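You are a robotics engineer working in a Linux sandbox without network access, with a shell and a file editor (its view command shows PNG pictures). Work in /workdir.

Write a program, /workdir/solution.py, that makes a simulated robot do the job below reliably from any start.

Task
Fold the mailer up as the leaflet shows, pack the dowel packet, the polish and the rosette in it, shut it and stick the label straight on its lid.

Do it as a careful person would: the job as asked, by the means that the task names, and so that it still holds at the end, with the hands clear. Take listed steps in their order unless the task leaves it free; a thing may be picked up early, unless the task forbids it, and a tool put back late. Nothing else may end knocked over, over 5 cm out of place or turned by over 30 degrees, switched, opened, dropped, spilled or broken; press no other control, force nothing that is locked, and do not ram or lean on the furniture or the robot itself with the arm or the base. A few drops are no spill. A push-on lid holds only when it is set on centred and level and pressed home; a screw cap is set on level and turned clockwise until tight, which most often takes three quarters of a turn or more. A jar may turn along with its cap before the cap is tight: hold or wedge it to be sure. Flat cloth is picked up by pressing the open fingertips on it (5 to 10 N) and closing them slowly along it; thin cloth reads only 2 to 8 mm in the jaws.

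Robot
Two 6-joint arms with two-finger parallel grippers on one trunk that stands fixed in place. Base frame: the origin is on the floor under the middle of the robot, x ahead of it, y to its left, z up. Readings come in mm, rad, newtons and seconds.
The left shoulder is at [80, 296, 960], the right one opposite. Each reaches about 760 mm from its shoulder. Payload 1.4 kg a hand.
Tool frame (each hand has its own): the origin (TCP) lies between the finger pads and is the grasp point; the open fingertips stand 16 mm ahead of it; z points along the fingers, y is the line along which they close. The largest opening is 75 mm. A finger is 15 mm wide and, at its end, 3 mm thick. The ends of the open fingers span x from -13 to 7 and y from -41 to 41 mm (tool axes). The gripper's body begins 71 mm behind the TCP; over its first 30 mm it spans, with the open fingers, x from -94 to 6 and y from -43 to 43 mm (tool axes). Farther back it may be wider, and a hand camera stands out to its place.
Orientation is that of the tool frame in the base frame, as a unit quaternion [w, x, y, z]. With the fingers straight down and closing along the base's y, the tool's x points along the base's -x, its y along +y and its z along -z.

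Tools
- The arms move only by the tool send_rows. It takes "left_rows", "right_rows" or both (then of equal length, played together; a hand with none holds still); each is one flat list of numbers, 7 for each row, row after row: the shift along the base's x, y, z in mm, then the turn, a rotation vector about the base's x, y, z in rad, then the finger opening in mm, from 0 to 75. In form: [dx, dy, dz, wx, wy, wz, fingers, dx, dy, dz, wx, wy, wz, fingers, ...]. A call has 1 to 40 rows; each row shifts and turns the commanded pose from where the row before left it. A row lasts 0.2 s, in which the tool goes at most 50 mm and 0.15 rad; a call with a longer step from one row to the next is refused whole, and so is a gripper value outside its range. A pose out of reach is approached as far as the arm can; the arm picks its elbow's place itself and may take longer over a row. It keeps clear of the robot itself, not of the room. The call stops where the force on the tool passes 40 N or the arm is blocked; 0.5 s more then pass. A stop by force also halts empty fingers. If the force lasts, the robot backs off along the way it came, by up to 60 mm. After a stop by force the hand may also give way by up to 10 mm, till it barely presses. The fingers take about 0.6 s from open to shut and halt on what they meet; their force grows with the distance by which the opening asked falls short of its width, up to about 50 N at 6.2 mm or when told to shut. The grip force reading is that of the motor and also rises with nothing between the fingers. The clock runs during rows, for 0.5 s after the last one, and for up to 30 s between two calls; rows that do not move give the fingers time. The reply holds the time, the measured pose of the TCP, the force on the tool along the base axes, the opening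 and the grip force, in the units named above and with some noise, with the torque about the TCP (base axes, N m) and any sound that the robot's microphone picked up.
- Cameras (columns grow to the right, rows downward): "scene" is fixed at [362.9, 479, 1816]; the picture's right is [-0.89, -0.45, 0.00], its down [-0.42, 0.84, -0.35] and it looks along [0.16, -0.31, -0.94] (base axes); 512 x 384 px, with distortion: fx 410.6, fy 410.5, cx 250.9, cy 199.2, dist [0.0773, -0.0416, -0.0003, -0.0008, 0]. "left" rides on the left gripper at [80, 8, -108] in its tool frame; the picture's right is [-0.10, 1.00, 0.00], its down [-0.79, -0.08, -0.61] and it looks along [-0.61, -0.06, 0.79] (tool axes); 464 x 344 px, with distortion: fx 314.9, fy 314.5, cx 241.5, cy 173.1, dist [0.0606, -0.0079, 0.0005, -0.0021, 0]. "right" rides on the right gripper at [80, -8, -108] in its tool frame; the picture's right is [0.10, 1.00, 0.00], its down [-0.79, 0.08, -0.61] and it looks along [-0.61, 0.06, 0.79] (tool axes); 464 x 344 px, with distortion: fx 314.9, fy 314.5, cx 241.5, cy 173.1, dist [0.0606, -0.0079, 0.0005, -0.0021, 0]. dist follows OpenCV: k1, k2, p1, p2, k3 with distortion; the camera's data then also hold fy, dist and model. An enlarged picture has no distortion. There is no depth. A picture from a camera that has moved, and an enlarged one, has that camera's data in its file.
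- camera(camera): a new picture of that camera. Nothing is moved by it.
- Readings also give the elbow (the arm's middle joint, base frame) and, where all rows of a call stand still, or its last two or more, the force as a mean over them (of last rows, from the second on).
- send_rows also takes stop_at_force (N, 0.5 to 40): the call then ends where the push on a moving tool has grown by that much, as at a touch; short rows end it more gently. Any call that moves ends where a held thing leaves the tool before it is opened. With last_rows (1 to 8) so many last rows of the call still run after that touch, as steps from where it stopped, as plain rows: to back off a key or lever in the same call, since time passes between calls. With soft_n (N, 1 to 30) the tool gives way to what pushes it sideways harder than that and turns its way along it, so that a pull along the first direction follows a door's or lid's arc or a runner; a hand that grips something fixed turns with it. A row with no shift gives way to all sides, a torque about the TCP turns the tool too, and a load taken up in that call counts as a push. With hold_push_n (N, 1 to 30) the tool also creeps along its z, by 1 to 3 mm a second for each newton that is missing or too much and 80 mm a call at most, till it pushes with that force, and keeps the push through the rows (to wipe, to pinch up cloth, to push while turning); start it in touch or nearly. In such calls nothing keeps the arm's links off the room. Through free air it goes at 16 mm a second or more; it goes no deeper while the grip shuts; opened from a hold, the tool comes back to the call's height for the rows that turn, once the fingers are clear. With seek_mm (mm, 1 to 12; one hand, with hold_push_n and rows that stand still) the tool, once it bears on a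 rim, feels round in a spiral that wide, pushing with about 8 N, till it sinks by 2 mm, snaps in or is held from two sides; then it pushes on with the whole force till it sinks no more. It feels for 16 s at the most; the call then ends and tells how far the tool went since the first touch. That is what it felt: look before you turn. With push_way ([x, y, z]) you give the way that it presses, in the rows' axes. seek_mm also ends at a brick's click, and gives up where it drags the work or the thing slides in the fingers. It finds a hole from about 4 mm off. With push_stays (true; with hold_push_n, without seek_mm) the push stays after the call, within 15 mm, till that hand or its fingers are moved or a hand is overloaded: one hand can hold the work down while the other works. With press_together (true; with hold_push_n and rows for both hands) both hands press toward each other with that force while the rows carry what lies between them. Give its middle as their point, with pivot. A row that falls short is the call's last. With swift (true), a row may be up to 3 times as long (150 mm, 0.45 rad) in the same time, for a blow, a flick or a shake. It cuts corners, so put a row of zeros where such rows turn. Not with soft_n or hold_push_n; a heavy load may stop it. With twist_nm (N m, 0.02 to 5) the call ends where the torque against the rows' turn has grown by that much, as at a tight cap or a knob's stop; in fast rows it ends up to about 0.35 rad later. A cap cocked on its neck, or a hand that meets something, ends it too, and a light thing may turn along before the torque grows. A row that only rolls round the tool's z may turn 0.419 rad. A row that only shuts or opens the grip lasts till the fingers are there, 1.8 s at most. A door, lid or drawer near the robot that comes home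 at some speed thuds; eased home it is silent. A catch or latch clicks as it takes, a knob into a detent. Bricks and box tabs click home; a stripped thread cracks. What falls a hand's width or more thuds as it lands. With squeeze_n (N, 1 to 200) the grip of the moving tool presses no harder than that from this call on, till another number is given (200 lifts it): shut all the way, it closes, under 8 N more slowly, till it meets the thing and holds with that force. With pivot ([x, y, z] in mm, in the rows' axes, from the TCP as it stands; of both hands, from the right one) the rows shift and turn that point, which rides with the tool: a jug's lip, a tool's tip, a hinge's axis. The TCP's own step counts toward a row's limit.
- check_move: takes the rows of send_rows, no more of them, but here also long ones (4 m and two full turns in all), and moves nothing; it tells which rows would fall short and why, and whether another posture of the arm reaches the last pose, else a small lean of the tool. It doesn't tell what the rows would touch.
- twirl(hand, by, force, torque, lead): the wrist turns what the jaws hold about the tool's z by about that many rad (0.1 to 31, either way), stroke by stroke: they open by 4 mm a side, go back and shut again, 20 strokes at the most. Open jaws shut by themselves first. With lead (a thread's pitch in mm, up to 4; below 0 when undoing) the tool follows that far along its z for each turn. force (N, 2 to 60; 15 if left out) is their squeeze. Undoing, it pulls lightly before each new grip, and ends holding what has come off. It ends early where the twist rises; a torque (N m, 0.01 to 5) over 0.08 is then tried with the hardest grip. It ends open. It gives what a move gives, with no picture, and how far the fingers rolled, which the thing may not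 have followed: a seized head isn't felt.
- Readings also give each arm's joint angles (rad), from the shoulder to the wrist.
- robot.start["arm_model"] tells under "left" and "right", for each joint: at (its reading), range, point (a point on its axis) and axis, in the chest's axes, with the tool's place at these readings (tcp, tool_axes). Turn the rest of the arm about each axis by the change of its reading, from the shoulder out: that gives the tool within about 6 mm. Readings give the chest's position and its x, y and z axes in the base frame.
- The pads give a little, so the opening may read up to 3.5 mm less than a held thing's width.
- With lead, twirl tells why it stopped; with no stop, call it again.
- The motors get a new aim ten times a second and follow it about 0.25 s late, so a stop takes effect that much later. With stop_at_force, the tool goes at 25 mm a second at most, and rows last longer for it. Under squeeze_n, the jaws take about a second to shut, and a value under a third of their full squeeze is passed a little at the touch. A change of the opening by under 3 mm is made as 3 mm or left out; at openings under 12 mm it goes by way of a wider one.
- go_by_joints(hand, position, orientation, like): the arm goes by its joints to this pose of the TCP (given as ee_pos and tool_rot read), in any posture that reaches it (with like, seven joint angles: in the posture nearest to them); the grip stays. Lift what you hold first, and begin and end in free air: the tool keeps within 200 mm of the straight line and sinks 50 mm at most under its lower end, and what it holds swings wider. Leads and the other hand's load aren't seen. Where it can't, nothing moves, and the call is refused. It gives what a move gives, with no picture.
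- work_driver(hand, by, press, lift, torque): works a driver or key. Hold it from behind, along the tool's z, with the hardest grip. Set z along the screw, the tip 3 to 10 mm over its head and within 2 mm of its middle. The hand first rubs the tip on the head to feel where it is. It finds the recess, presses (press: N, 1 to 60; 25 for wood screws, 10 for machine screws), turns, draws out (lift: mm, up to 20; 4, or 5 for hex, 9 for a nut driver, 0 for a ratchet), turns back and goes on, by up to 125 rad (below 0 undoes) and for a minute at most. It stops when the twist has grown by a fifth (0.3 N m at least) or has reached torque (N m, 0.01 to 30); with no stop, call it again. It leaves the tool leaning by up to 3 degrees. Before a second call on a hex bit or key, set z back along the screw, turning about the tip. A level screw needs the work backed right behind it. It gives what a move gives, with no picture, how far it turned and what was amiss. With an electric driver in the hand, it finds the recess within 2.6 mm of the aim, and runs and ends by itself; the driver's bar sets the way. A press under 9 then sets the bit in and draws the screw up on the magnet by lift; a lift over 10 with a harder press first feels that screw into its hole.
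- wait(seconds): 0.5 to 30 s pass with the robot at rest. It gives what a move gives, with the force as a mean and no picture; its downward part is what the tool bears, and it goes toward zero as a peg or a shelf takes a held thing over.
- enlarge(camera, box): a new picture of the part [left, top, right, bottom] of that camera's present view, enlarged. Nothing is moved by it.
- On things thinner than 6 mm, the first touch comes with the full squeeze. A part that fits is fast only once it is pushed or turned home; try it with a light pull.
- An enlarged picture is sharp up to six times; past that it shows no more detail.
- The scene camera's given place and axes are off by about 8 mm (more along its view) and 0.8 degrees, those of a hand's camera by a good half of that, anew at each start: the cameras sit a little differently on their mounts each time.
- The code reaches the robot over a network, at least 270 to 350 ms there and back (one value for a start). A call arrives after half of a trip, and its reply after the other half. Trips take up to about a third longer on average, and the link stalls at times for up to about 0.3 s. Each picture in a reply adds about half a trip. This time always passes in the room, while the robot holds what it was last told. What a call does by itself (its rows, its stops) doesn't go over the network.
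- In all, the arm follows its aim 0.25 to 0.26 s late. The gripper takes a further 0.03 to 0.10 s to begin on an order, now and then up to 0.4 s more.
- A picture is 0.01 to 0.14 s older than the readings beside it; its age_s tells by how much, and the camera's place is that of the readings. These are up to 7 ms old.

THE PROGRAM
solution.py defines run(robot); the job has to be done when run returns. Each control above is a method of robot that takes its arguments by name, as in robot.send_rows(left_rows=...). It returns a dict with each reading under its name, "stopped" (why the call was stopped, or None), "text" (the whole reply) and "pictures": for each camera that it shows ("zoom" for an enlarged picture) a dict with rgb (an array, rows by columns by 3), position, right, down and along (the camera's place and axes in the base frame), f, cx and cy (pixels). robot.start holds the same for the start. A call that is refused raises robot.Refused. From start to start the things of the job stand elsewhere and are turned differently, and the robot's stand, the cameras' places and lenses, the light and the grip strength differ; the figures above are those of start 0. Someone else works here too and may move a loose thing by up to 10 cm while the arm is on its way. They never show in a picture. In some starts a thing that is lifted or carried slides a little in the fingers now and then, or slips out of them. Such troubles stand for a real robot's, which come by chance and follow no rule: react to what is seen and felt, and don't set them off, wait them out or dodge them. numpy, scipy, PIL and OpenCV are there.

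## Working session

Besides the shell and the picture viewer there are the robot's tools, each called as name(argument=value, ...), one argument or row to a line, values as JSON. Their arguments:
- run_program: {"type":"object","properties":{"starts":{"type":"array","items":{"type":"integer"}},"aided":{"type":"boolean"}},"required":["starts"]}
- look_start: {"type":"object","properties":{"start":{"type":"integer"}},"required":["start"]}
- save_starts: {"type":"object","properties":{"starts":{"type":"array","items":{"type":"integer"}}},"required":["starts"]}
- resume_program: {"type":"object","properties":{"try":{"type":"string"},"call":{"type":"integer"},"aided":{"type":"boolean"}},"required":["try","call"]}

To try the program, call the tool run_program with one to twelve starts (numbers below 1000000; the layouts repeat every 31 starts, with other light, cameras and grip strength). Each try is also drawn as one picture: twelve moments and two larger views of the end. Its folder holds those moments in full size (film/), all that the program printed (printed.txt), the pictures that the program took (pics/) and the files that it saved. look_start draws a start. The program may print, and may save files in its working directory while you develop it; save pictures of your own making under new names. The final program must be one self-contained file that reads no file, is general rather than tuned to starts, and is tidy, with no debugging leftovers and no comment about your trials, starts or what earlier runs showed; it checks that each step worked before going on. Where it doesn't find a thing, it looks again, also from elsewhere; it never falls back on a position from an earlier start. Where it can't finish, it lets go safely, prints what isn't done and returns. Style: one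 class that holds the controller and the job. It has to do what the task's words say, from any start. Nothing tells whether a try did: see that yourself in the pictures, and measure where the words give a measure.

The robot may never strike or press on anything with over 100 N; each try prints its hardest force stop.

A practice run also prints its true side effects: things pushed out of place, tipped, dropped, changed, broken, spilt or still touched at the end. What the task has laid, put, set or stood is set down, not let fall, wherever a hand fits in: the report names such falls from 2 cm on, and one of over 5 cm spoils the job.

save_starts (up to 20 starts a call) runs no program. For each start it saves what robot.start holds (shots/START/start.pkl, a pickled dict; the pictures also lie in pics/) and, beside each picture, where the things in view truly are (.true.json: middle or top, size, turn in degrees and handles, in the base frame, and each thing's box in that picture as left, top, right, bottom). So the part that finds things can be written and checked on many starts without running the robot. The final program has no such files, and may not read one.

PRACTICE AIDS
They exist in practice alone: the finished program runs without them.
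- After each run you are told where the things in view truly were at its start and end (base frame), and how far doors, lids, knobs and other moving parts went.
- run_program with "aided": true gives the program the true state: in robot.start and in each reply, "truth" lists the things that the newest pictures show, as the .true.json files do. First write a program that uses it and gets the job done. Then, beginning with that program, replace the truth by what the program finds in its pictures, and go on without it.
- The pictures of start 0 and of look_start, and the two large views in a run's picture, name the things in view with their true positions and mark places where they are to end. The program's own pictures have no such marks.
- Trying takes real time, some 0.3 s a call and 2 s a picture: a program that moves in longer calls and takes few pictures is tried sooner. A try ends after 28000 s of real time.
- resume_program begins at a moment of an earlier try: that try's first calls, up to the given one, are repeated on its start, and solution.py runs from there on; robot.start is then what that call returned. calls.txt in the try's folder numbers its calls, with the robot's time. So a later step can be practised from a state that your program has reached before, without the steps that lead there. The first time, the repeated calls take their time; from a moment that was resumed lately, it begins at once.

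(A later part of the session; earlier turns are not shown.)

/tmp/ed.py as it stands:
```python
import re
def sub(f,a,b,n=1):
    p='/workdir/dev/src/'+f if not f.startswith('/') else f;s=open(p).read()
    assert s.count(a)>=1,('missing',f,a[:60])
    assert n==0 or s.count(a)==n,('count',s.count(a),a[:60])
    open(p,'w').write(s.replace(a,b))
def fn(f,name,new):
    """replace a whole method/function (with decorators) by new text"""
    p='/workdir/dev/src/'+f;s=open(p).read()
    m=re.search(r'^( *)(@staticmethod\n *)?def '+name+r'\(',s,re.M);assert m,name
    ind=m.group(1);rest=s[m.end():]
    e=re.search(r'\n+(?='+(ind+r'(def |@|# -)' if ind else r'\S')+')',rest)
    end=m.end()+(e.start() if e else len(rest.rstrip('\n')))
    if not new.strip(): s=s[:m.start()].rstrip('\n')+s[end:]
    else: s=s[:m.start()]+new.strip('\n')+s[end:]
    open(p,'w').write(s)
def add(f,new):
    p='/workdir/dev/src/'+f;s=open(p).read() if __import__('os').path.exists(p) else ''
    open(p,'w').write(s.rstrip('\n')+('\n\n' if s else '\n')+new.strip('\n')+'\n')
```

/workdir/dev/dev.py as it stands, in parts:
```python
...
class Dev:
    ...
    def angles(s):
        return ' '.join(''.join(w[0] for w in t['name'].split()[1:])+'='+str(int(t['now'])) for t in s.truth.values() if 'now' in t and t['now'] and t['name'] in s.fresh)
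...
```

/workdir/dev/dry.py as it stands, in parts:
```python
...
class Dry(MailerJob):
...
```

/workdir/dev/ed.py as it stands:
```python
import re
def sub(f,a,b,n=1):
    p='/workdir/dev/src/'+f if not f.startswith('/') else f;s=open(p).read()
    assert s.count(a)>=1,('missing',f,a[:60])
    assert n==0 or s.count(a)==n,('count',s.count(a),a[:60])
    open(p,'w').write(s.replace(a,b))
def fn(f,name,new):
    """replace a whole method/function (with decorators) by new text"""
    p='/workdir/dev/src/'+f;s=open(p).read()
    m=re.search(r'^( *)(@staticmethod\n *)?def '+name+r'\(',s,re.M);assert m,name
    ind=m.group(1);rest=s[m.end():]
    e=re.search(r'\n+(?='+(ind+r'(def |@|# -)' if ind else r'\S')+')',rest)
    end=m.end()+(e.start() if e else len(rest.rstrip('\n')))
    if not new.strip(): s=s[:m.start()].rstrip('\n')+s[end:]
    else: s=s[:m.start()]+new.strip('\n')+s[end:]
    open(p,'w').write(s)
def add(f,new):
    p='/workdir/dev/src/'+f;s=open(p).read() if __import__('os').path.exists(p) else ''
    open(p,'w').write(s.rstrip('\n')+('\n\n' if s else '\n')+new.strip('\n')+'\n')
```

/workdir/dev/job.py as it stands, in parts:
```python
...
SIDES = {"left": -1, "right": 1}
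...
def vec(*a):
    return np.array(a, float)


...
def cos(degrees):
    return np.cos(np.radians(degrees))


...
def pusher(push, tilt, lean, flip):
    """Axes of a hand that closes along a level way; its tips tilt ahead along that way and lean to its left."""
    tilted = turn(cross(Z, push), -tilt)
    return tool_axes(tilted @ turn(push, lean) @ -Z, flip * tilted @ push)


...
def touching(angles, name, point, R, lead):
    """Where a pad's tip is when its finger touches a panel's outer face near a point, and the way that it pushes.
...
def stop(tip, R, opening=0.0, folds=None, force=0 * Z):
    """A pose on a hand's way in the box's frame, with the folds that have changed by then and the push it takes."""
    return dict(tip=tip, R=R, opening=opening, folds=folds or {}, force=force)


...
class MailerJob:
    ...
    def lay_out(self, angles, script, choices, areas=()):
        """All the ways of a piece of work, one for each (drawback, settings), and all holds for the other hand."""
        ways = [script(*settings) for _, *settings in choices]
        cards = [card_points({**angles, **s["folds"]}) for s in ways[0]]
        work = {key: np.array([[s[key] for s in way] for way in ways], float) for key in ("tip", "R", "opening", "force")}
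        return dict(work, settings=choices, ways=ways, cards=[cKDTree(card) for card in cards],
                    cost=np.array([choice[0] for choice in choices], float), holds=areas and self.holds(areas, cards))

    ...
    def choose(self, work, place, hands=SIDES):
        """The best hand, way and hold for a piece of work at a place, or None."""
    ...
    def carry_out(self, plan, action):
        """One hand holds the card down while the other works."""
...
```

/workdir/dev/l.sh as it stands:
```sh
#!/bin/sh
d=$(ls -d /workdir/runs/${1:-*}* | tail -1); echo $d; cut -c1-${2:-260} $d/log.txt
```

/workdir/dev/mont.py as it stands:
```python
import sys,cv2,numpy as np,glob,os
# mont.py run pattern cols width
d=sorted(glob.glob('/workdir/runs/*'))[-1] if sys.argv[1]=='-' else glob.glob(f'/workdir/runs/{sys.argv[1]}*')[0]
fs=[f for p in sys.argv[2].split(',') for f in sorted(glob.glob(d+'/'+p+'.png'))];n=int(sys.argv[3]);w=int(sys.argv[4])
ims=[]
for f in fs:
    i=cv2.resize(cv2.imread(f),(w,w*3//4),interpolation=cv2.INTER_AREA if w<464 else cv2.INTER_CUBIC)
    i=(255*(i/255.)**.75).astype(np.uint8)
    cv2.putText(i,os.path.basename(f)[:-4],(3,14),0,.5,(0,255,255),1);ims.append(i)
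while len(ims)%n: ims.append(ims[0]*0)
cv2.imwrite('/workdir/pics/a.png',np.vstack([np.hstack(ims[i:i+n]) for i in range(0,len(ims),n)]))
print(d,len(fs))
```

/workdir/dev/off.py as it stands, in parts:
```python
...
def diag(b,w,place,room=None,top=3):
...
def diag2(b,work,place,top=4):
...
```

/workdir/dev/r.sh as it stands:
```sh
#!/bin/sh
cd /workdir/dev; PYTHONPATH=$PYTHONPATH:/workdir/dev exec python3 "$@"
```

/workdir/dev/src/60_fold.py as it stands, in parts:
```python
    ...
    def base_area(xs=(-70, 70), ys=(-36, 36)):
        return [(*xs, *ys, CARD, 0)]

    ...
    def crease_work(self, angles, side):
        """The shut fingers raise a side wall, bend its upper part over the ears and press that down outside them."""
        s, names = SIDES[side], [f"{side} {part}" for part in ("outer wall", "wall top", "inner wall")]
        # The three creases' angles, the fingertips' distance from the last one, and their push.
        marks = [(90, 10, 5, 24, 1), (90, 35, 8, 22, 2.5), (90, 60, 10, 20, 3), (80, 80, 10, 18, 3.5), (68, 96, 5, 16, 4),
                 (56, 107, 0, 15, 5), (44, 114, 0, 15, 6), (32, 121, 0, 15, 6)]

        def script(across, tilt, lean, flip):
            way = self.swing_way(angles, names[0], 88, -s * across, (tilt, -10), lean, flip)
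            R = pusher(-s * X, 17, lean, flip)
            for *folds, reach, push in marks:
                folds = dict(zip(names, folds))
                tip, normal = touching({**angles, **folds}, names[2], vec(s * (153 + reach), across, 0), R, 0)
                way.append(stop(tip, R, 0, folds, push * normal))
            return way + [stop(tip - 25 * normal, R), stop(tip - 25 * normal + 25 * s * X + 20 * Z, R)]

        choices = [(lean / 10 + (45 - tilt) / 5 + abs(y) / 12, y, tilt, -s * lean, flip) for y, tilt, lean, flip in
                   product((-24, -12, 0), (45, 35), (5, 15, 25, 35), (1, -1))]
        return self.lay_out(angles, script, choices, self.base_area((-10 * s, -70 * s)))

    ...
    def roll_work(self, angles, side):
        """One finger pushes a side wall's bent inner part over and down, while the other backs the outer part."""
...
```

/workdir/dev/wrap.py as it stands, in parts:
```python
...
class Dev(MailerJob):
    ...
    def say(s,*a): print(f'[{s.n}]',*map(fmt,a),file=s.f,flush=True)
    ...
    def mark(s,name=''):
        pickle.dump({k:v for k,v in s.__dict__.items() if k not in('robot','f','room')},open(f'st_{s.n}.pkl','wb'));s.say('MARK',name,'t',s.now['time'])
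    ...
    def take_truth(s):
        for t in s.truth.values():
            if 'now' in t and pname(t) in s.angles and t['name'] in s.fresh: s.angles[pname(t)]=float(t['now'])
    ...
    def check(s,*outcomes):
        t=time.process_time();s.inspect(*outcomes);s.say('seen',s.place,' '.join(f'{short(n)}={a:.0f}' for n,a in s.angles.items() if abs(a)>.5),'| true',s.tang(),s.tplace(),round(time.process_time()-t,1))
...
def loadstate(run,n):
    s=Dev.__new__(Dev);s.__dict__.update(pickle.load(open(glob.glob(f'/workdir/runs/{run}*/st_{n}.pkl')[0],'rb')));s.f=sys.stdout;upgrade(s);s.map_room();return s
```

```bash
cd /workdir/dev; sh l.sh 064 200 | sed 's/| in.*//; s/low=48 lwt=31 liw=72//; s/lfe=88//; s/lbe=88//' | tail -52; python3 mont.py - 'p*' 6 320
```

```text
[986]  fw=83 row=10 rwt=14 riw=9  bw=77 low=51 lwt=31 liw=71  
[987] [5, 6, 36] plan [-0.6  0.   0.5] extra [-2.7  1.  -0.8] r tipM [171.1, -6.1, 62.1] err [-1.0, 5.9, 4.3] rerr 1.8 F [3.3, -0.1, -0.2] g 0.0
[988]  fw=83 row=19 rwt=24 riw=14  bw=77 low=51 lwt=31 liw=71  
[989] [5, 6, 48] plan [-0.7  0.   0.4] extra [-2.3  0.3 -0.9] r tipM [150.8, -13.2, 72.7] err [-5.4, -1.2, -1.7] rerr 1.5 F [0.9, 0.8, -1.6] g 0.0
[990]  rfe=76 fw=83 row=39 rwt=20 riw=7  bw=77 low=51 liw=71  
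[991] [5, 6, 61] plan [-0.7  0.   0.2] extra [-1.1 -0.4  0.2] r tipM [132.3, -13.4, 85.5] err [-4.9, -1.4, -1.5] rerr 1.0 F [1.1, 0.4, -1.0] g 0.0
[992]  rfe=80 fw=81 row=54 rwt=18 riw=6  bw=77 low=51 liw=71  
[993] [5, 6, 74] plan [-0.8  0.   0.1] extra [-0.1 -0.9  1. ] r tipM [114.2, -13.4, 93.8] err [-2.0, -1.5, -1.0] rerr 0.7 F [0.7, 0.7, -1.5] g 0.0
[994]  rfe=84 fw=81 row=67 rwt=17 riw=6  bw=77 low=51 liw=71  
[995] [5, 6, 88] plan [-0.8  0.  -0.1] extra [ 0.2 -0.9  1.3] r tipM [93.4, -12.7, 95.5] err [-0.9, -0.7, 1.3] rerr 0.6 F [1.5, -1.0, 0.0] g 0.0
[996]  rfe=87 fw=81 row=81 rwt=17 riw=5  bw=77 low=51 liw=71  
[997] [90, 10, 5] plan [-1.   0.  -0.3] extra [ 0.2 -0.5  0.8] r tipM [90.7, -12.8, 87.0] err [-0.2, -0.9, 1.3] rerr 0.4 F [0.6, -0.6, 1.6] g 0.0
[998]  rfe=88 fw=81 row=85 rwt=16 riw=4  bw=77 low=51 liw=71  
[999] [90, 35, 8] plan [-1.8  0.  -1.7] extra [-0.  -0.1  0.2] r tipM [79.8, -14.4, 77.9] err [1.3, -2.4, -2.2] rerr 0.8 F [2.7, -2.4, 2.5] g 0.0
[1000]  rfe=106 fw=81 row=92 rwt=22 riw=6  bw=77 low=51 liw=71  
[1001] [90, 60, 10] plan [-1.   0.  -2.8] extra [-0.1  0.1  0.3] r tipM [83.7, -11.0, 67.4] err [13.3, 1.0, -2.7] rerr 2.4 F [5.4, -3.0, 4.4] g 0.0
[1002]  rfe=119 fw=80 row=93 rwt=22 riw=5  bw=77 low=51 liw=71  
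[1003] [80, 80, 10] plan [-0.6  0.  -3.4] extra [-1.8  0.3 -0.2] r tipM [84.0, -11.6, 62.8] err [4.7, 0.4, -1.9] rerr 1.4 F [3.1, -1.7, 5.5] g 0.0
[1004]  rfe=124 fw=80 row=94 rwt=15 riw=1  bw=77 low=51 liw=71  
[1005] [68, 96, 5] plan [-0.8  0.  -3.9] extra [-2.3  0.1  0. ] r tipM [86.0, -11.4, 63.6] err [-5.9, 0.6, 2.4] rerr 1.2 F [1.4, 1.8, 3.6] g 0.0
[1006]  rfe=117 fw=80 row=93 rwt=13 riw=1  bw=77 low=51 liw=71  
[1007] [56, 107, 0] plan [-1.5  0.  -4.8] extra [-1.6  0.1 -0. ] r tipM [88.3, -11.4, 61.6] err [-15.3, 0.6, 4.5] rerr 3.3 F [0.6, 0.1, 6.9] g 0.0
[1008]  rfe=112 fw=80 row=93 rwt=13 riw=1  bw=77 low=51 liw=71  
[1009] [44, 114, 0] plan [-2.2  0.  -5.6] extra [ 0.3 -0.1  0.2] r tipM [96.3, -11.4, 60.4] err [-16.9, 0.6, 8.7] rerr 4.0 F [0.7, -3.4, 14.2] g 0.0
[1010]  rfe=94 fw=80 row=86 rwt=10 riw=1  bw=77 low=51 liw=71  
[1012] peek fw=80 row=53 rwt=10 riw=1  bw=77 low=51 lwt=31 liw=71  
[1014] MARK creased t 2698.7
[1019] match 1 87.7 372.9 ['right wall top', 'right inner wall']
[1022] match 2 82.1 737.6 ['right wall top', 'right inner wall']
[1024] match 3 82.4 1058.3 ['right wall top', 'right inner wall']
[1024] seen [418.9, 89.4, -72.2] fw=82 bw=78 l=10 lfe=89 rfe=95  rbe=94 lw=9 low=54 row=54 lwt=34 rwt=4 liw=67 riw=6 | true rfe=94 fw=80 row=53 rwt=10 riw=1 rbe=93 rw=0 lw=9 l=8 t=1 (([424.0, 93
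[1024] MARK seen t 2732.4
[1024] plan right (2.5, 0, -25, 1) -1.8 [-14.7, -23.1, 6.7] [0.5, 0.1, -0.8] [0.2, 0.9, 0.3] 0.0 15.0
[1027] refine left [-3.2, -0.9, -0.3] 111.9 144
[1029] hold l tipM [-23.0, -24.6, 2.5] err [-8.3, -1.5, -4.2] rerr 1.2 F [-1.3, -0.5, 19.9] g 0.0
[1031] refine right [0.6, -1.2, -1.3] 80.9 147
[1036] [49, 7, 1] plan [-0.  0.  0.] extra [0. 0. 0.] r tipM [161.0, -3.8, 59.4] err [-0.1, -3.8, -3.1] rerr 0.5 F [0.1, 0.2, 0.3] g 10.8
[1037]  rfe=94 fw=80 row=53 rwt=10 riw=1  bw=77 low=51 liw=71  
[1038] [63, 11, 4] plan [-0.3  0.   0.1] extra [0.1 0.2 0.4] r tipM [133.2, 2.6, 78.8] err [-1.0, 2.6, -0.8] rerr 0.4 F [0.8, -0.2, -1.3] g 9.9
[1039]  rfe=94 fw=80 row=65 rwt=10 riw=1  rbe=93 bw=77 low=51 rw=0 
[1040] [76, 15, 7] plan [-0.8  0.  -0.1] extra [ 0.5 -0.4  1.1] r tipM [109.7, -0.1, 84.5] err [-0.5, -0.1, -2.2] rerr 0.5 F [0.4, -0.2, -1.8] g 9.9
[1041]  rfe=94 fw=80 row=81 rwt=10 riw=1  rbe=93 bw=77 low=51 rw=0 
[1042] [90, 18, 9] plan [-1.1  0.  -0.6] extra [ 0.7 -0.7  1.7] r tipM [93.2, -1.2, 86.3] err [2.2, -1.2, 1.5] rerr 0.2 F [2.0, -2.2, -0.7] g 18.9
[1043]  rfe=94 fw=80 row=91 rwt=15 riw=3  rbe=93 bw=77 low=51 rw=0 
[1044] [90, 92, 30] plan [ 1.3  0.  -2. ] extra [ 0.2 -0.2  0.9] r tipM [95.9, 2.0, 52.3] err [14.8, 2.0, 12.6] rerr 1.9 F [4.7, -5.9, 10.1] g 37.5
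[1045]  rfe=125 fw=80 row=94 rwt=74 riw=9  rbe=112 bw=78 low=51 rw=0 
[1048] MARK rolled t 2808.6
[1050] match 1 82.9 329.1 ['right wall top', 'right inner wall']
[1052] match 2 66.5 437.4 ['right wall top', 'right inner wall']
[1054] match 3 66.0 487.8 ['right wall top', 'right inner wall']
[1054] seen [418.9, 89.8, -72.3] fw=81 bw=79 l=9 t=1 lfe=84 rfe=94 lbe=87 rbe=92 lw=8 low=53 row=54 lwt=31 rwt=28 liw=72 riw=15 | true rfe=94 fw=80 row=53 rwt=38 riw=1 rbe=93 rw=0 l=8 t=1 (([424.0, 92
[1054] MARK seen t 2835.0
/workdir/runs/064_start20 33
```

View /workdir/pics/a.png

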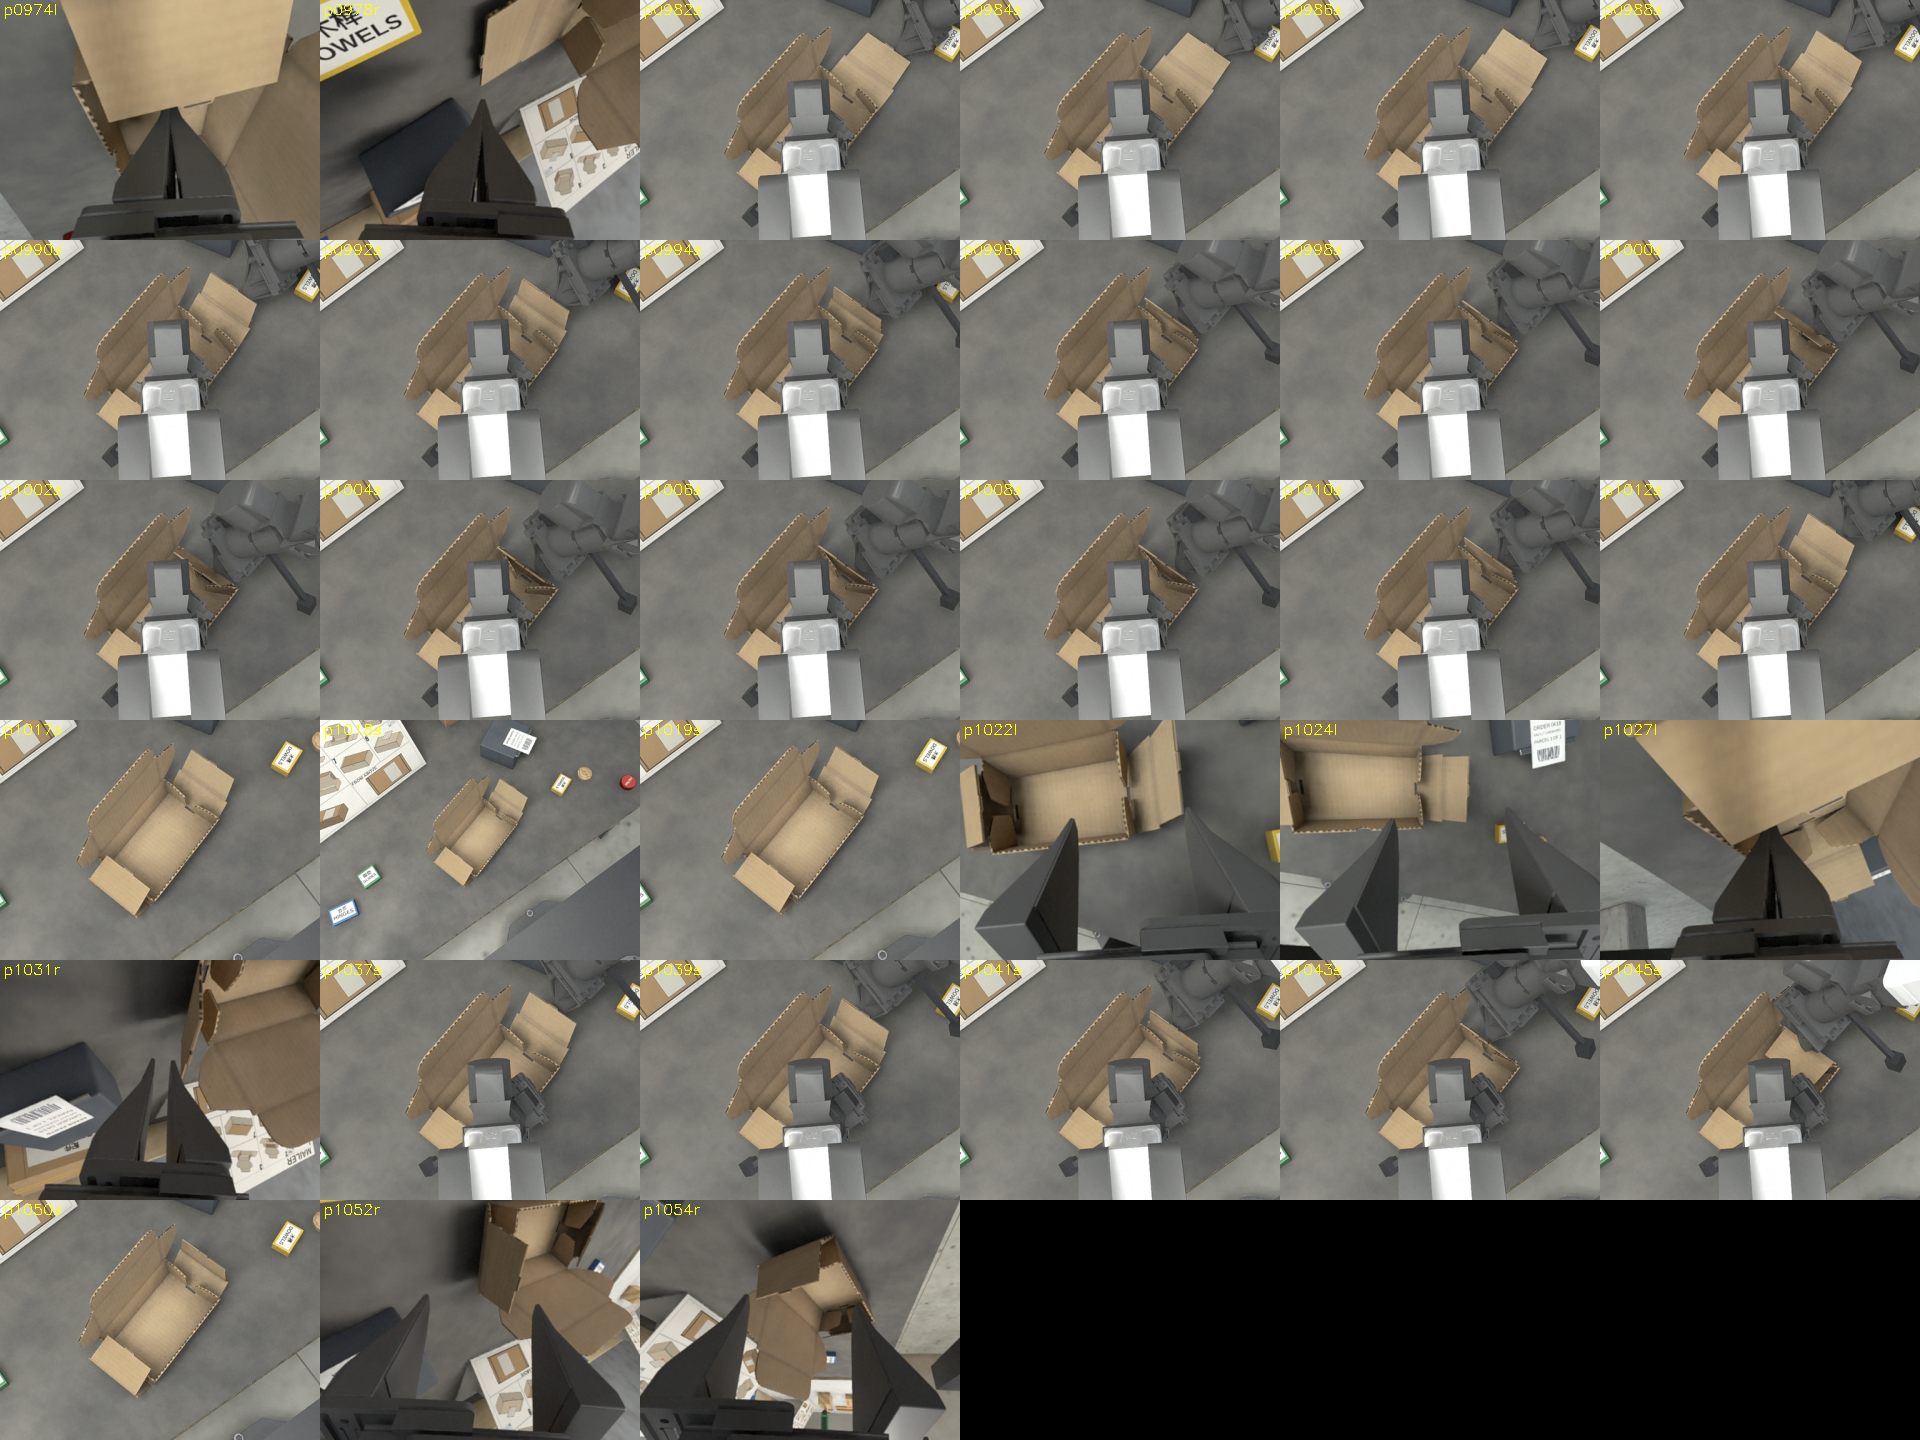

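```bash
cd /workdir/dev; cat > /tmp/e1.py <<'E'
from ed import *
sub('60_fold.py','''        marks = [(90, 10, 5, 24, 1), (90, 35, 8, 22, 2.5), (90, 60, 10, 20, 3), (80, 80, 10, 18, 3.5), (68, 96, 5, 16, 4),
                 (56, 107, 0, 15, 5), (44, 114, 0, 15, 6), (32, 121, 0, 15, 6)]''',
'''        marks = [(92, 20, 6, 34, 1.5), (92, 38, 8, 36, 2), (92, 56, 10, 34, 2), (92, 74, 10, 28, 2.5), (80, 88, 5, 24, 3),
                 (68, 99, 0, 21, 4), (56, 107, 0, 20, 5), (44, 114, 0, 20, 5), (32, 121, 0, 20, 5)]''')
E
./r.sh /tmp/e1.py; sh build.sh
cat > ../solution.py <<'E'
import sys; sys.path.insert(0,'/workdir/dev')
from exp import *
def run(robot):
    b=Dev(robot,('063',972));b.watching=1
    b.angles.update({'right front ear':88,'right back ear':90,'left wall top':31,'left inner wall':72,'left outer wall':48,'left wing':0})
    try:
        b.carry_out(b.choose(b.crease_work(b.angles,'right'),b.place),b.crease);b.mark('creased')
        b.check({'right outer wall':45,'right wall top':68,'right inner wall':3});b.take_truth();b.mark('seen')
        if b.angles['right wall top']<50: return
        b.carry_out(b.choose(b.roll_work(b.angles,'right'),b.place),b.roll);b.mark('rolled')
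        b.check({'right outer wall':90,'right wall top':90,'right inner wall':90});b.mark('seen')
    except Exception: b.say(traceback.format_exc())
E
cat > f.sh <<'E'
#!/bin/sh
# compact log
sh /workdir/dev/l.sh "$1" ${2:-200} | sed 's/| in.*//; s/ rerr [0-9.]*//; s/ plan \[/ p[/; s/ extra \[/ x[/; s/  */ /g'
E
```

```text
(no output)
```

resume_program(
  try="063_start20",
  call=972,
  aided=true,
)

```text
start 20: the program ran to its end; ended at 2837 s after 90 calls; force stops 0; side effects: none; picture: runs/065_start20/film.png
truly, at the start (base frame, mm): mailer middle [453.0, 93.0, 741.0], turned -108.0 degrees; dowel packet middle [427.0, -198.0, 750.0], turned 113.0 degrees; mailer inside top [456.0, 92.0, 743.0], turned -108.0 degrees; polish middle [323.0, -365.0, 749.0], turned -75.0 degrees; rosette middle [418.0, -281.0, 749.0], turned 3.0 degrees; label middle [587.0, -159.0, 815.0], turned -59.0 degrees; mailer right front ear middle [346.0, 10.0, 741.0], turned to -0.0 degrees (shut 90.0, open 0.0); mailer front wall middle [378.0, 117.0, 741.0], turned to 0.0 degrees (shut 90.0, open 0.0); mailer right outer wall middle [416.0, -21.0, 741.0], turned to -0.0 degrees (shut 90.0, open 0.0); mailer right wall top middle [407.0, -49.0, 741.0], turned to -0.0 degrees (shut 90.0, open 0.0); mailer right inner wall middle [398.0, -77.0, 741.0], turned to 0.0 degrees (shut 90.0, open 0.0); mailer left front ear middle [413.0, 224.0, 741.0], turned to -0.0 degrees (shut 90.0, open 0.0); mailer right back ear middle [492.0, -37.0, 741.0], turned to 0.0 degrees (shut 90.0, open 0.0); mailer back wall middle [527.0, 70.0, 741.0], turned to -0.0 degrees (shut 90.0, open 0.0); mailer left outer wall middle [489.0, 208.0, 741.0], turned to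 -0.0 degrees (shut 90.0, open 0.0); label feeder middle [624.0, -137.0, 777.0], turned -59.0 degrees
truly, at the end (base frame, mm): mailer middle [420.0, 91.0, 741.0], turned -72.0 degrees; dowel packet middle [427.0, -198.0, 750.0], turned 113.0 degrees; mailer inside top [424.0, 92.0, 743.0], turned -72.0 degrees; polish middle [323.0, -365.0, 749.0], turned -75.0 degrees; rosette middle [418.0, -281.0, 749.0], turned 3.0 degrees; label middle [587.0, -159.0, 815.0], turned -59.0 degrees; mailer right wall top middle [459.0, -27.0, 786.0], turned to 67.6 degrees (shut 90.0, open 0.0); mailer right inner wall middle [452.0, -3.0, 801.0], turned to 34.1 degrees (shut 90.0, open 0.0); mailer right front ear middle [418.0, -6.0, 770.0], turned to 86.4 degrees (shut 90.0, open 0.0); mailer right outer wall middle [455.0, -13.0, 763.0], turned to 52.0 degrees (shut 90.0, open 0.0); mailer right lid wing middle [509.0, 14.0, 845.0], turned to 0.2 degrees (shut 90.0, open 0.0); mailer right back ear middle [480.0, 16.0, 769.0], turned to 89.8 degrees (shut 90.0, open 0.0); mailer front wall middle [368.0, 74.0, 767.0], turned to 81.4 degrees (shut 90.0, open 0.0); label feeder middle [624.0, -137.0, 777.0], turned -59.0 degrees; mailer lid middle [477.0, 110.0, 844.0], turned to 6.4 degrees (shut 90.0, open 0.0); mailer tuck flap middle [478.0, 110.0, 917.0], turned to 1.0 degrees (shut 90.0, open 0.0)
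truly, parts that move: mailer right front ear turns from 90 (shut) to 0 (open) degrees: -0 at the start, -0 to 108.9 on the way, 86.4 at the end; mailer front wall turns from 90 (shut) to 0 (open) degrees: 0 at the start, 0 to 83.2 on the way, 81.4 at the end; mailer right outer wall turns from 90 (shut) to 0 (open) degrees: -0 at the start, -0 to 92.6 on the way, 52 at the end; mailer right wall top turns from 90 (shut) to 0 (open) degrees: -0 at the start, -0 to 117 on the way, 67.6 at the end; mailer right inner wall turns from 90 (shut) to 0 (open) degrees: 0 at the start, -1.3 to 68.9 on the way, 34.1 at the end; mailer left front ear turns from 90 (shut) to 0 (open) degrees: -0 at the start, -0 to 88.4 on the way, 88.4 at the end; mailer right back ear turns from 90 (shut) to 0 (open) degrees: 0 at the start, 0 to 124.9 on the way, 89.8 at the end; mailer back wall turns from 90 (shut) to 0 (open) degrees: -0 at the start, -0 to 84.3 on the way, 82.3 at the end
```

```bash
cd /workdir/dev; sh f.sh 065 | sed 's/ l[a-z][a-z]=[0-9]*//g' | tail -n +16
```

```text
[991] [5, 6, 61] p[-0.7 0. 0.2] x[-1. -0.5 0.5] r tipM [132.3, -14.0, 85.1] err [-4.9, -2.0, -1.8] F [1.4, -0.1, -0.3] g 0.0
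[992] rfe=80 fw=81 row=55 rwt=17 riw=6 bw=77 
[993] [5, 6, 74] p[-0.8 0. 0.1] x[-0. -0.9 1.3] r tipM [114.4, -13.6, 93.4] err [-1.7, -1.6, -1.5] F [0.6, -0.6, -2.1] g 0.0
[994] rfe=84 fw=81 row=68 rwt=16 riw=5 bw=77 rw=0 
[995] [5, 6, 88] p[-0.8 0. -0.1] x[ 0.3 -1. 1.6] r tipM [93.3, -11.6, 96.3] err [-1.1, 0.4, 2.1] F [1.7, -1.7, 0.2] g 0.0
[996] rfe=87 fw=81 row=81 rwt=16 riw=5 bw=77 rw=0 
[997] [92, 20, 6] p[-1.3 0. -0.7] x[ 0.3 -0.7 1.1] r tipM [77.4, -12.0, 94.0] err [-0.2, 0.0, 0.7] F [1.3, 0.3, 1.5] g 0.0
[998] rfe=94 fw=81 row=91 rwt=17 riw=5 bw=77 rw=0 
[999] [92, 38, 8] p[-1.3 0. -1.5] x[ 0.2 -0.6 0.9] r tipM [67.7, -12.0, 87.1] err [3.6, 0.0, -1.0] F [3.7, -1.3, 1.4] g 0.0
[1000] rfe=106 fw=81 row=92 rwt=26 riw=11 rbe=101 bw=77 
[1001] [92, 56, 10] p[-0.7 0. -1.9] x[-0.2 -0.5 0.8] r tipM [57.3, -11.6, 75.9] err [1.2, 0.4, -0.2] F [1.3, 0.2, 2.3] g 0.0
[1002] rfe=106 fw=81 row=92 rwt=49 riw=12 rbe=101 bw=77 
[1003] [92, 74, 10] p[-0.2 0. -2.5] x[-0.4 -0.6 0.8] r tipM [54.2, -12.4, 64.5] err [-3.0, -0.4, 0.7] F [-0.8, -0.8, 3.7] g 0.0
[1004] rfe=103 fw=81 row=92 rwt=67 riw=12 rbe=100 bw=77 
[1005] [80, 88, 5] p[-0.4 0. -3. ] x[ 0. -0.6 0.9] r tipM [68.8, -11.9, 63.8] err [-3.8, 0.1, 0.1] F [-0.4, 2.4, 1.6] g 0.0
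[1006] rfe=94 fw=81 row=77 rwt=84 riw=10 rbe=93 bw=78 
[1007] [68, 99, 0] p[-0.9 0. -3.9] x[ 0.6 -0.9 1.4] r tipM [79.8, -12.0, 63.1] err [-7.4, -0.0, 0.7] F [-1.9, 3.5, 1.9] g 0.0
[1008] rfe=94 fw=81 row=65 rwt=90 riw=10 rbe=82 bw=78 
[1009] [56, 107, 0] p[-1.5 0. -4.8] x[ 1.7 -1.3 2. ] r tipM [84.1, -12.7, 60.2] err [-14.7, -0.7, 1.7] F [-1.9, 0.3, 6.7] g 0.0
[1010] rfe=94 fw=81 row=62 rwt=92 riw=10 rbe=81 bw=78 
[1011] [44, 114, 0] p[-1.9 0. -4.6] x[ 2.2 -1. 1.7] r tipM [113.0, -13.8, 52.5] err [4.5, -1.8, -1.1] F [-0.6, 1.4, 1.2] g 0.0
[1012] rfe=94 fw=81 row=29 rwt=104 riw=9 rbe=78 bw=79 
[1013] [32, 121, 0] p[-2.3 0. -4.5] x[ 1.5 -0.5 1.2] r tipM [118.4, -15.5, 41.5] err [1.6, -3.5, -5.4] F [0.7, 0.6, 1.7] g 0.0
[1014] rfe=94 fw=81 row=18 rwt=116 riw=8 rbe=78 bw=79 
[1015] [32, 121, 0] p[-2.3 0. -4.5] x[ 1.6 -0.9 2.3] r tipM [115.9, -18.2, 39.4] err [-1.0, -6.2, -7.4] F [0.6, 1.6, 2.9] g 0.0
[1016] rfe=94 fw=81 row=18 rwt=117 riw=8 rbe=78 bw=79 
[1018] peek rfe=94 fw=81 row=37 rwt=67 riw=1 bw=79 
[1020] MARK creased t 2706.4
[1022] match 1 86.4 345.4 ['right inner wall', 'right wall top']
[1024] match 2 79.8 574.7 ['right inner wall', 'right wall top']
[1026] match 3 76.4 856.0 ['right inner wall', 'right wall top']
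[1026] seen [419.4, 89.8, -72.4] fw=81 bw=81 l=9 rfe=95 rbe=79 lw=9 row=37 rwt=75 riw=-6 | true rfe=94 fw=81 row=37 rwt=67 riw=1 rbe=79 bw=79 rw=0 l=8 t=1 (([424.0, 
[1026] MARK seen t 2730.4
[1026] plan right (2.5, 0, -25, 1) -1.8 [-14.7, -23.1, 6.7] [0.5, 0.1, -0.8] [0.2, 0.9, 0.3] 0.0 15.0
[1029] refine left [-3.3, -0.3, -0.6] 104.7 139
[1031] hold l tipM [-22.1, -26.1, 2.1] err [-7.4, -2.9, -4.5] F [-1.8, -1.3, 19.6] g 0.0
[1033] refine right [0.3, -1.5, -0.9] 65.9 135
[1037] [33, 64, 2] p[-0. 0. -0.] x[0. 0. 0.] r tipM [142.8, -0.9, 61.5] err [-0.1, -0.9, -1.3] F [0.3, -2.3, 0.1] g 13.6
[1038] rfe=94 fw=81 row=37 rwt=67 riw=1 rbe=79 bw=79 rw=0 
[1039] [52, 68, 4] p[-0.4 0. -0.2] x[ 0.1 -0.1 0.3] r tipM [123.6, -0.7, 67.2] err [0.5, -0.7, -2.5] F [0.2, -0.5, -1.0] g 27.6
[1040] rfe=94 fw=81 row=52 rwt=72 riw=1 rbe=79 bw=79 rw=0 
[1041] [71, 71, 7] p[-0.5 0. -0.9] x[ 0.2 -0.3 0.8] r tipM [100.7, -2.0, 65.9] err [-0.2, -2.0, -1.2] F [1.1, -2.5, 0.0] g 37.5
[1042] rfe=94 fw=81 row=67 rwt=80 riw=1 rbe=83 bw=79 rw=0 
[1043] [90, 75, 10] p[-0.2 0. -1.6] x[ 0.2 -0.1 0.9] r tipM [82.4, -0.8, 53.7] err [2.9, -0.8, -2.2] F [1.4, -2.8, 1.8] g 43.4
[1044] rfe=94 fw=81 row=81 rwt=89 riw=4 rbe=101 bw=79 rw=0 
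[1045] [90, 92, 30] p[ 1.3 0. -2. ] x[-0. -0.2 1.2] r tipM [79.1, -0.3, 50.5] err [-2.0, -0.3, 10.8] F [0.8, -3.3, 6.3] g 38.1
[1046] rfe=102 fw=81 row=88 rwt=84 riw=11 rbe=115 bw=81 rw=0 
[1047] [90, 91, 50] p[ 1.9 0. -1.5] x[-0.6 1.3 -1.9] r tipM [78.1, 0.1, 48.4] err [-4.8, 0.1, 15.7] F [1.8, -7.1, 11.9] g 32.9
[1048] rfe=106 fw=81 row=92 rwt=80 riw=17 rbe=124 bw=84 rw=0 
[1049] [90, 91, 70] p[ 2.3 0. -0.8] x[-0.4 1.4 -2.6] r tipM [83.5, 0.7, 46.9] err [-2.7, 0.7, 19.5] F [1.9, -7.5, 14.0] g 24.2
[1050] rfe=108 fw=81 row=92 rwt=50 riw=68 rbe=115 bw=83 rw=0 
[1053] MARK rolled t 2805.2
[1058] match 1 86.9 335.7 ['right inner wall', 'right wall top']
[1060] match 2 73.9 452.2 ['right inner wall', 'right wall top']
[1062] match 3 66.8 498.8 ['right inner wall', 'right wall top']
[1062] seen [419.0, 90.1, -72.3] fw=82 bw=83 l=7 t=1 rfe=74 rbe=85 lw=9 row=52 rwt=95 riw=4 | true rfe=86 fw=81 row=52 rwt=67 riw=34 rbe=89 rw=0 l=6 t=1 (([424.0, 92
[1062] MARK seen t 2836.1
```

```bash
cd /workdir/dev; cat > /tmp/e1.py <<'E'
from ed import *
fn('60_fold.py','roll_work','''
    def roll_work(self, angles, side):
        """One finger raises a creased side wall and backs it, while the other pushes its inner part over and down."""
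        s, names = SIDES[side], [f"{side} {part}" for part in ("outer wall", "wall top", "inner wall")]
        outer, top, inner = (angles[name] for name in names)
        # The two upper creases' angles, the pad's distance from the last one, the hand's tilt, the push.
        steps = np.linspace((top, inner, 38, 32, 0), (90, 90, 34, 0, 2.2), 7)

        def script(across, tilt, lean, flip):
            way = []
            for angle in np.linspace(outer - 3, 88, 5):
                R = pusher(-s * X, np.interp(angle, (50, 88), (tilt, 35)), lean, flip)
                pad, normal = touching({**angles, names[0]: angle}, names[0], vec(s * 135, across, 0), R, -flip)
                way.append(stop(pad + flip * 36 * R[:, 1], R, 72, {names[0]: angle}, normal * (angle - outer) / 35))
            for *folds, reach, slant, push in steps:
                R, folds = pusher(-s * X, slant, lean, flip), dict(zip(names, (89, *folds)))
                pad, normal = touching({**angles, **folds}, names[2], vec(s * (153 + reach), across, 0), R, flip)
                opening = (max(95 - s * pad[0], 0) + 1) / cos(slant)
                way.append(stop(pad - flip * opening / 2 * R[:, 1], R, opening, folds, normal * push - 1.5 * s * X))
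            first = way[0]
            start = [stop(first["tip"] + 8 * s * X - back * first["R"][:, 2], first["R"], 72) for back in (50, 0)]
            return start + way + [stop(way[-1]["tip"] - 55 * R[:, 2], R, 24, folds)]

        choices = [(lean / 10 + abs(y) / 12 + (45 - tilt) / 5, y, tilt, -s * lean, flip) for y, tilt, lean, flip in
                   product((-24, -12, 0, 12), (45, 35), (5, 15, 25, 35), (1, -1))]
        return self.lay_out(angles, script, choices, self.base_area((-10 * s, -70 * s)))
''')
E
./r.sh /tmp/e1.py; sh build.sh; cat > /tmp/t.py <<'E'
from dry import *
b=Dry(loadstate('065',1026),quiet=False)
for side in ['right']:
    w=b.roll_work(b.angles,side);p=b.choose(w,b.place);print(side,len(w['holds']['tip']),p and (p['hand'],p['settings'],round(p['score'],1),p['hold'][0]['tip'].round(),p['hold'][0]['R'][:,2].round(2),p['hold'][0]['opening']))
    if not p: diag(b,w,b.place,top=1);diag2(b,w,b.place,2)
for s in (p['way'] if p else w['ways'][0]): print(s['tip'].round(),round(s['opening']),s['force'].round(1),[round(a) for a in s['folds'].values()])
E
./r.sh /tmp/t.py
cat > ../solution.py <<'E'
import sys; sys.path.insert(0,'/workdir/dev')
from exp import *
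def run(robot):
    b=Dev(robot,('065',1026));b.watching=1
    try:
        b.carry_out(b.choose(b.roll_work(b.angles,'right'),b.place),b.roll);b.mark('rolled')
        b.check({'right outer wall':90,'right wall top':90,'right inner wall':90});b.mark('seen')
    except Exception: b.say(traceback.format_exc())
E
```

```text
right 130 ('right', (4.5, 0, 35, -25, 1), np.float64(-4.3), array([-26., -25.,   6.]), array([ 0.45,  0.06, -0.89]), np.float64(0.0))
[135. -21.  78.] 72 [0. 0. 0.] []
[109.  -0.  41.] 72 [0. 0. 0.] []
[101.  -0.  41.] 72 [ 0.  -0.  -0.1] [34]
[94. -0. 51.] 72 [-0.2  0.   0.2] [48]
[85. -0. 58.] 72 [-0.6  0.   0.3] [61]
[77. -0. 62.] 72 [-1.   0.   0.3] [75]
[68. -0. 64.] 72 [-1.4  0.   0.1] [88]
[75. -0. 63.] 49 [-1.5  0.  -0. ] [89, 67, 2]
[73. -0. 52.] 51 [-1.5  0.  -0.4] [89, 71, 16]
[74. -0. 42.] 48 [-1.3  0.  -0.7] [89, 75, 31]
[76.  0. 33.] 42 [-0.9  0.  -0.9] [89, 79, 46]
[80.  0. 27.] 33 [-0.3  0.  -0.9] [89, 82, 60]
[85. -0. 22.] 23 [ 0.2  0.  -0.6] [89, 86, 75]
[91.  0. 21.] 11 [ 0.7  0.  -0. ] [89, 90, 90]
[ 91. -23.  71.] 24 [0. 0. 0.] [89, 90, 90]
```

resume_program(
  try="065_start20",
  call=1026,
  aided=true,
)

```text
start 20: the program ran to its end; ended at 2835 s after 33 calls; force stops 0; side effects: none; picture: runs/066_start20/film.png
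truly, at the start (base frame, mm): mailer middle [453.0, 93.0, 741.0], turned -108.0 degrees; dowel packet middle [427.0, -198.0, 750.0], turned 113.0 degrees; mailer inside top [456.0, 92.0, 743.0], turned -108.0 degrees; polish middle [323.0, -365.0, 749.0], turned -75.0 degrees; rosette middle [418.0, -281.0, 749.0], turned 3.0 degrees; label middle [587.0, -159.0, 815.0], turned -59.0 degrees; mailer right front ear middle [346.0, 10.0, 741.0], turned to -0.0 degrees (shut 90.0, open 0.0); mailer front wall middle [378.0, 117.0, 741.0], turned to 0.0 degrees (shut 90.0, open 0.0); mailer right outer wall middle [416.0, -21.0, 741.0], turned to -0.0 degrees (shut 90.0, open 0.0); mailer right wall top middle [407.0, -49.0, 741.0], turned to -0.0 degrees (shut 90.0, open 0.0); mailer right inner wall middle [398.0, -77.0, 741.0], turned to 0.0 degrees (shut 90.0, open 0.0); mailer left front ear middle [413.0, 224.0, 741.0], turned to -0.0 degrees (shut 90.0, open 0.0); mailer right back ear middle [492.0, -37.0, 741.0], turned to 0.0 degrees (shut 90.0, open 0.0); mailer back wall middle [527.0, 70.0, 741.0], turned to -0.0 degrees (shut 90.0, open 0.0); mailer left outer wall middle [489.0, 208.0, 741.0], turned to -0.0 degrees (shut 90.0, open 0.0); label feeder middle [624.0, -137.0, 777.0], turned -59.0 degrees
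truly, at the end (base frame, mm): mailer middle [423.0, 98.0, 741.0], turned -75.0 degrees; dowel packet middle [427.0, -198.0, 750.0], turned 113.0 degrees; mailer inside top [426.0, 99.0, 743.0], turned -75.0 degrees; polish middle [323.0, -365.0, 749.0], turned -75.0 degrees; rosette middle [418.0, -281.0, 749.0], turned 3.0 degrees; label middle [587.0, -159.0, 815.0], turned -59.0 degrees; mailer right inner wall middle [455.0, -21.0, 802.0], turned to 54.3 degrees (shut 90.0, open 0.0); mailer right front ear middle [414.0, 4.0, 770.0], turned to 94.1 degrees (shut 90.0, open 0.0); mailer right wall top middle [459.0, -34.0, 778.0], turned to 30.3 degrees (shut 90.0, open 0.0); mailer right outer wall middle [453.0, -12.0, 758.0], turned to 38.3 degrees (shut 90.0, open 0.0); mailer right lid wing middle [511.0, 17.0, 844.0], turned to 0.2 degrees (shut 90.0, open 0.0); mailer right back ear middle [480.0, 20.0, 770.0], turned to 88.7 degrees (shut 90.0, open 0.0); mailer front wall middle [369.0, 83.0, 767.0], turned to 80.4 degrees (shut 90.0, open 0.0); mailer lid middle [484.0, 115.0, 843.0], turned to 8.5 degrees (shut 90.0, open 0.0); mailer tuck flap middle [486.0, 115.0, 916.0], turned to 1.0 degrees (shut 90.0, open 0.0); mailer back wall middle [477.0, 113.0, 768.0], turned to 79.1 degrees (shut 90.0, open 0.0)
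truly, parts that move: mailer right front ear turns from 90 (shut) to 0 (open) degrees: -0 at the start, -0 to 106.2 on the way, 94.1 at the end; mailer front wall turns from 90 (shut) to 0 (open) degrees: 0 at the start, 0 to 83.2 on the way, 80.4 at the end; mailer right outer wall turns from 90 (shut) to 0 (open) degrees: -0 at the start, -0 to 92.6 on the way, 38.3 at the end; mailer right wall top turns from 90 (shut) to 0 (open) degrees: -0 at the start, -0 to 117 on the way, 30.3 at the end; mailer right inner wall turns from 90 (shut) to 0 (open) degrees: 0 at the start, -1.3 to 64.1 on the way, 54.3 at the end; mailer left front ear turns from 90 (shut) to 0 (open) degrees: -0 at the start, -0 to 88.4 on the way, 88.4 at the end; mailer right back ear turns from 90 (shut) to 0 (open) degrees: 0 at the start, 0 to 101.5 on the way, 88.7 at the end; mailer back wall turns from 90 (shut) to 0 (open) degrees: -0 at the start, -0 to 79.4 on the way, 79.1 at the end
```

```bash
cd /workdir/dev; sh f.sh 066 | sed 's/ l[a-z][a-z]=[0-9]*//g' | tail -n +6
```

```text
[1038] [34] p[ 0. -0. -0.1] x[0. 0. 0.] r tipM [101.6, 0.3, 40.4] err [0.1, 0.3, -0.5] F [0.1, -2.1, 0.5] g 71.6
[1039] rfe=94 fw=81 row=37 rwt=67 riw=1 rbe=79 
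[1040] [48] p[-0.2 0. 0.2] x[ 0.1 -0.1 0.2] r tipM [93.9, -0.6, 48.3] err [-0.0, -0.6, -2.8] F [0.1, 0.1, -1.5] g 71.6
[1041] rfe=94 fw=81 row=46 rwt=67 riw=1 rbe=79 rw=0 
[1042] [61] p[-0.6 0. 0.3] x[ 0.4 -0.4 0.9] r tipM [85.6, -0.9, 55.0] err [0.1, -0.9, -2.9] F [0.5, -1.0, -2.5] g 71.6
[1043] rfe=94 fw=81 row=58 rwt=67 riw=1 rbe=80 rw=0 
[1044] [75] p[-1. 0. 0.3] x[ 0.7 -0.7 1.5] r tipM [77.7, -0.9, 59.8] err [0.5, -0.8, -2.0] F [1.2, -0.4, -2.0] g 71.6
[1045] rfe=94 fw=81 row=72 rwt=67 riw=1 rbe=84 rw=0 
[1046] [88] p[-1.4 0. 0.1] x[ 0.8 -0.8 1.9] r tipM [70.1, -1.0, 61.7] err [1.8, -1.0, -2.1] F [1.9, 0.1, -2.2] g 71.9
[1047] rfe=94 fw=81 row=84 rwt=67 riw=1 rbe=88 rw=0 
[1048] STOPPED stopped in row 5 (right hand): the held thing left the tool; the commanded pose is now the measured one
[1048] [89, 67, 2] p[-1.5 0. -0. ] x[ 0.6 -0.7 2. ] r tipM [78.8, -1.5, 56.1] err [0.0, 0.0, 0.0] F [1.4, -0.8, -1.0] g 47.7
[1049] rfe=94 fw=80 row=79 rwt=28 riw=64 rbe=88 rw=0 
[1052] MARK rolled t 2807.3
[1055] match 1 85.4 348.0 ['right wall top', 'right outer wall', 'right inner wall']
[1057] match 2 83.8 521.4 ['right wall top', 'right inner wall']
[1059] match 3 76.4 523.4 ['right wall top', 'right inner wall']
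[1059] seen [422.0, 95.4, -75.2] fw=81 bw=80 l=10 t=1 rfe=95 rbe=90 lw=10 row=38 rwt=70 riw=11 | true rfe=94 fw=80 row=38 rwt=30 riw=54 rbe=88 bw=79 rw=0 l=8 t=1 (([
[1059] MARK seen t 2834.7
```

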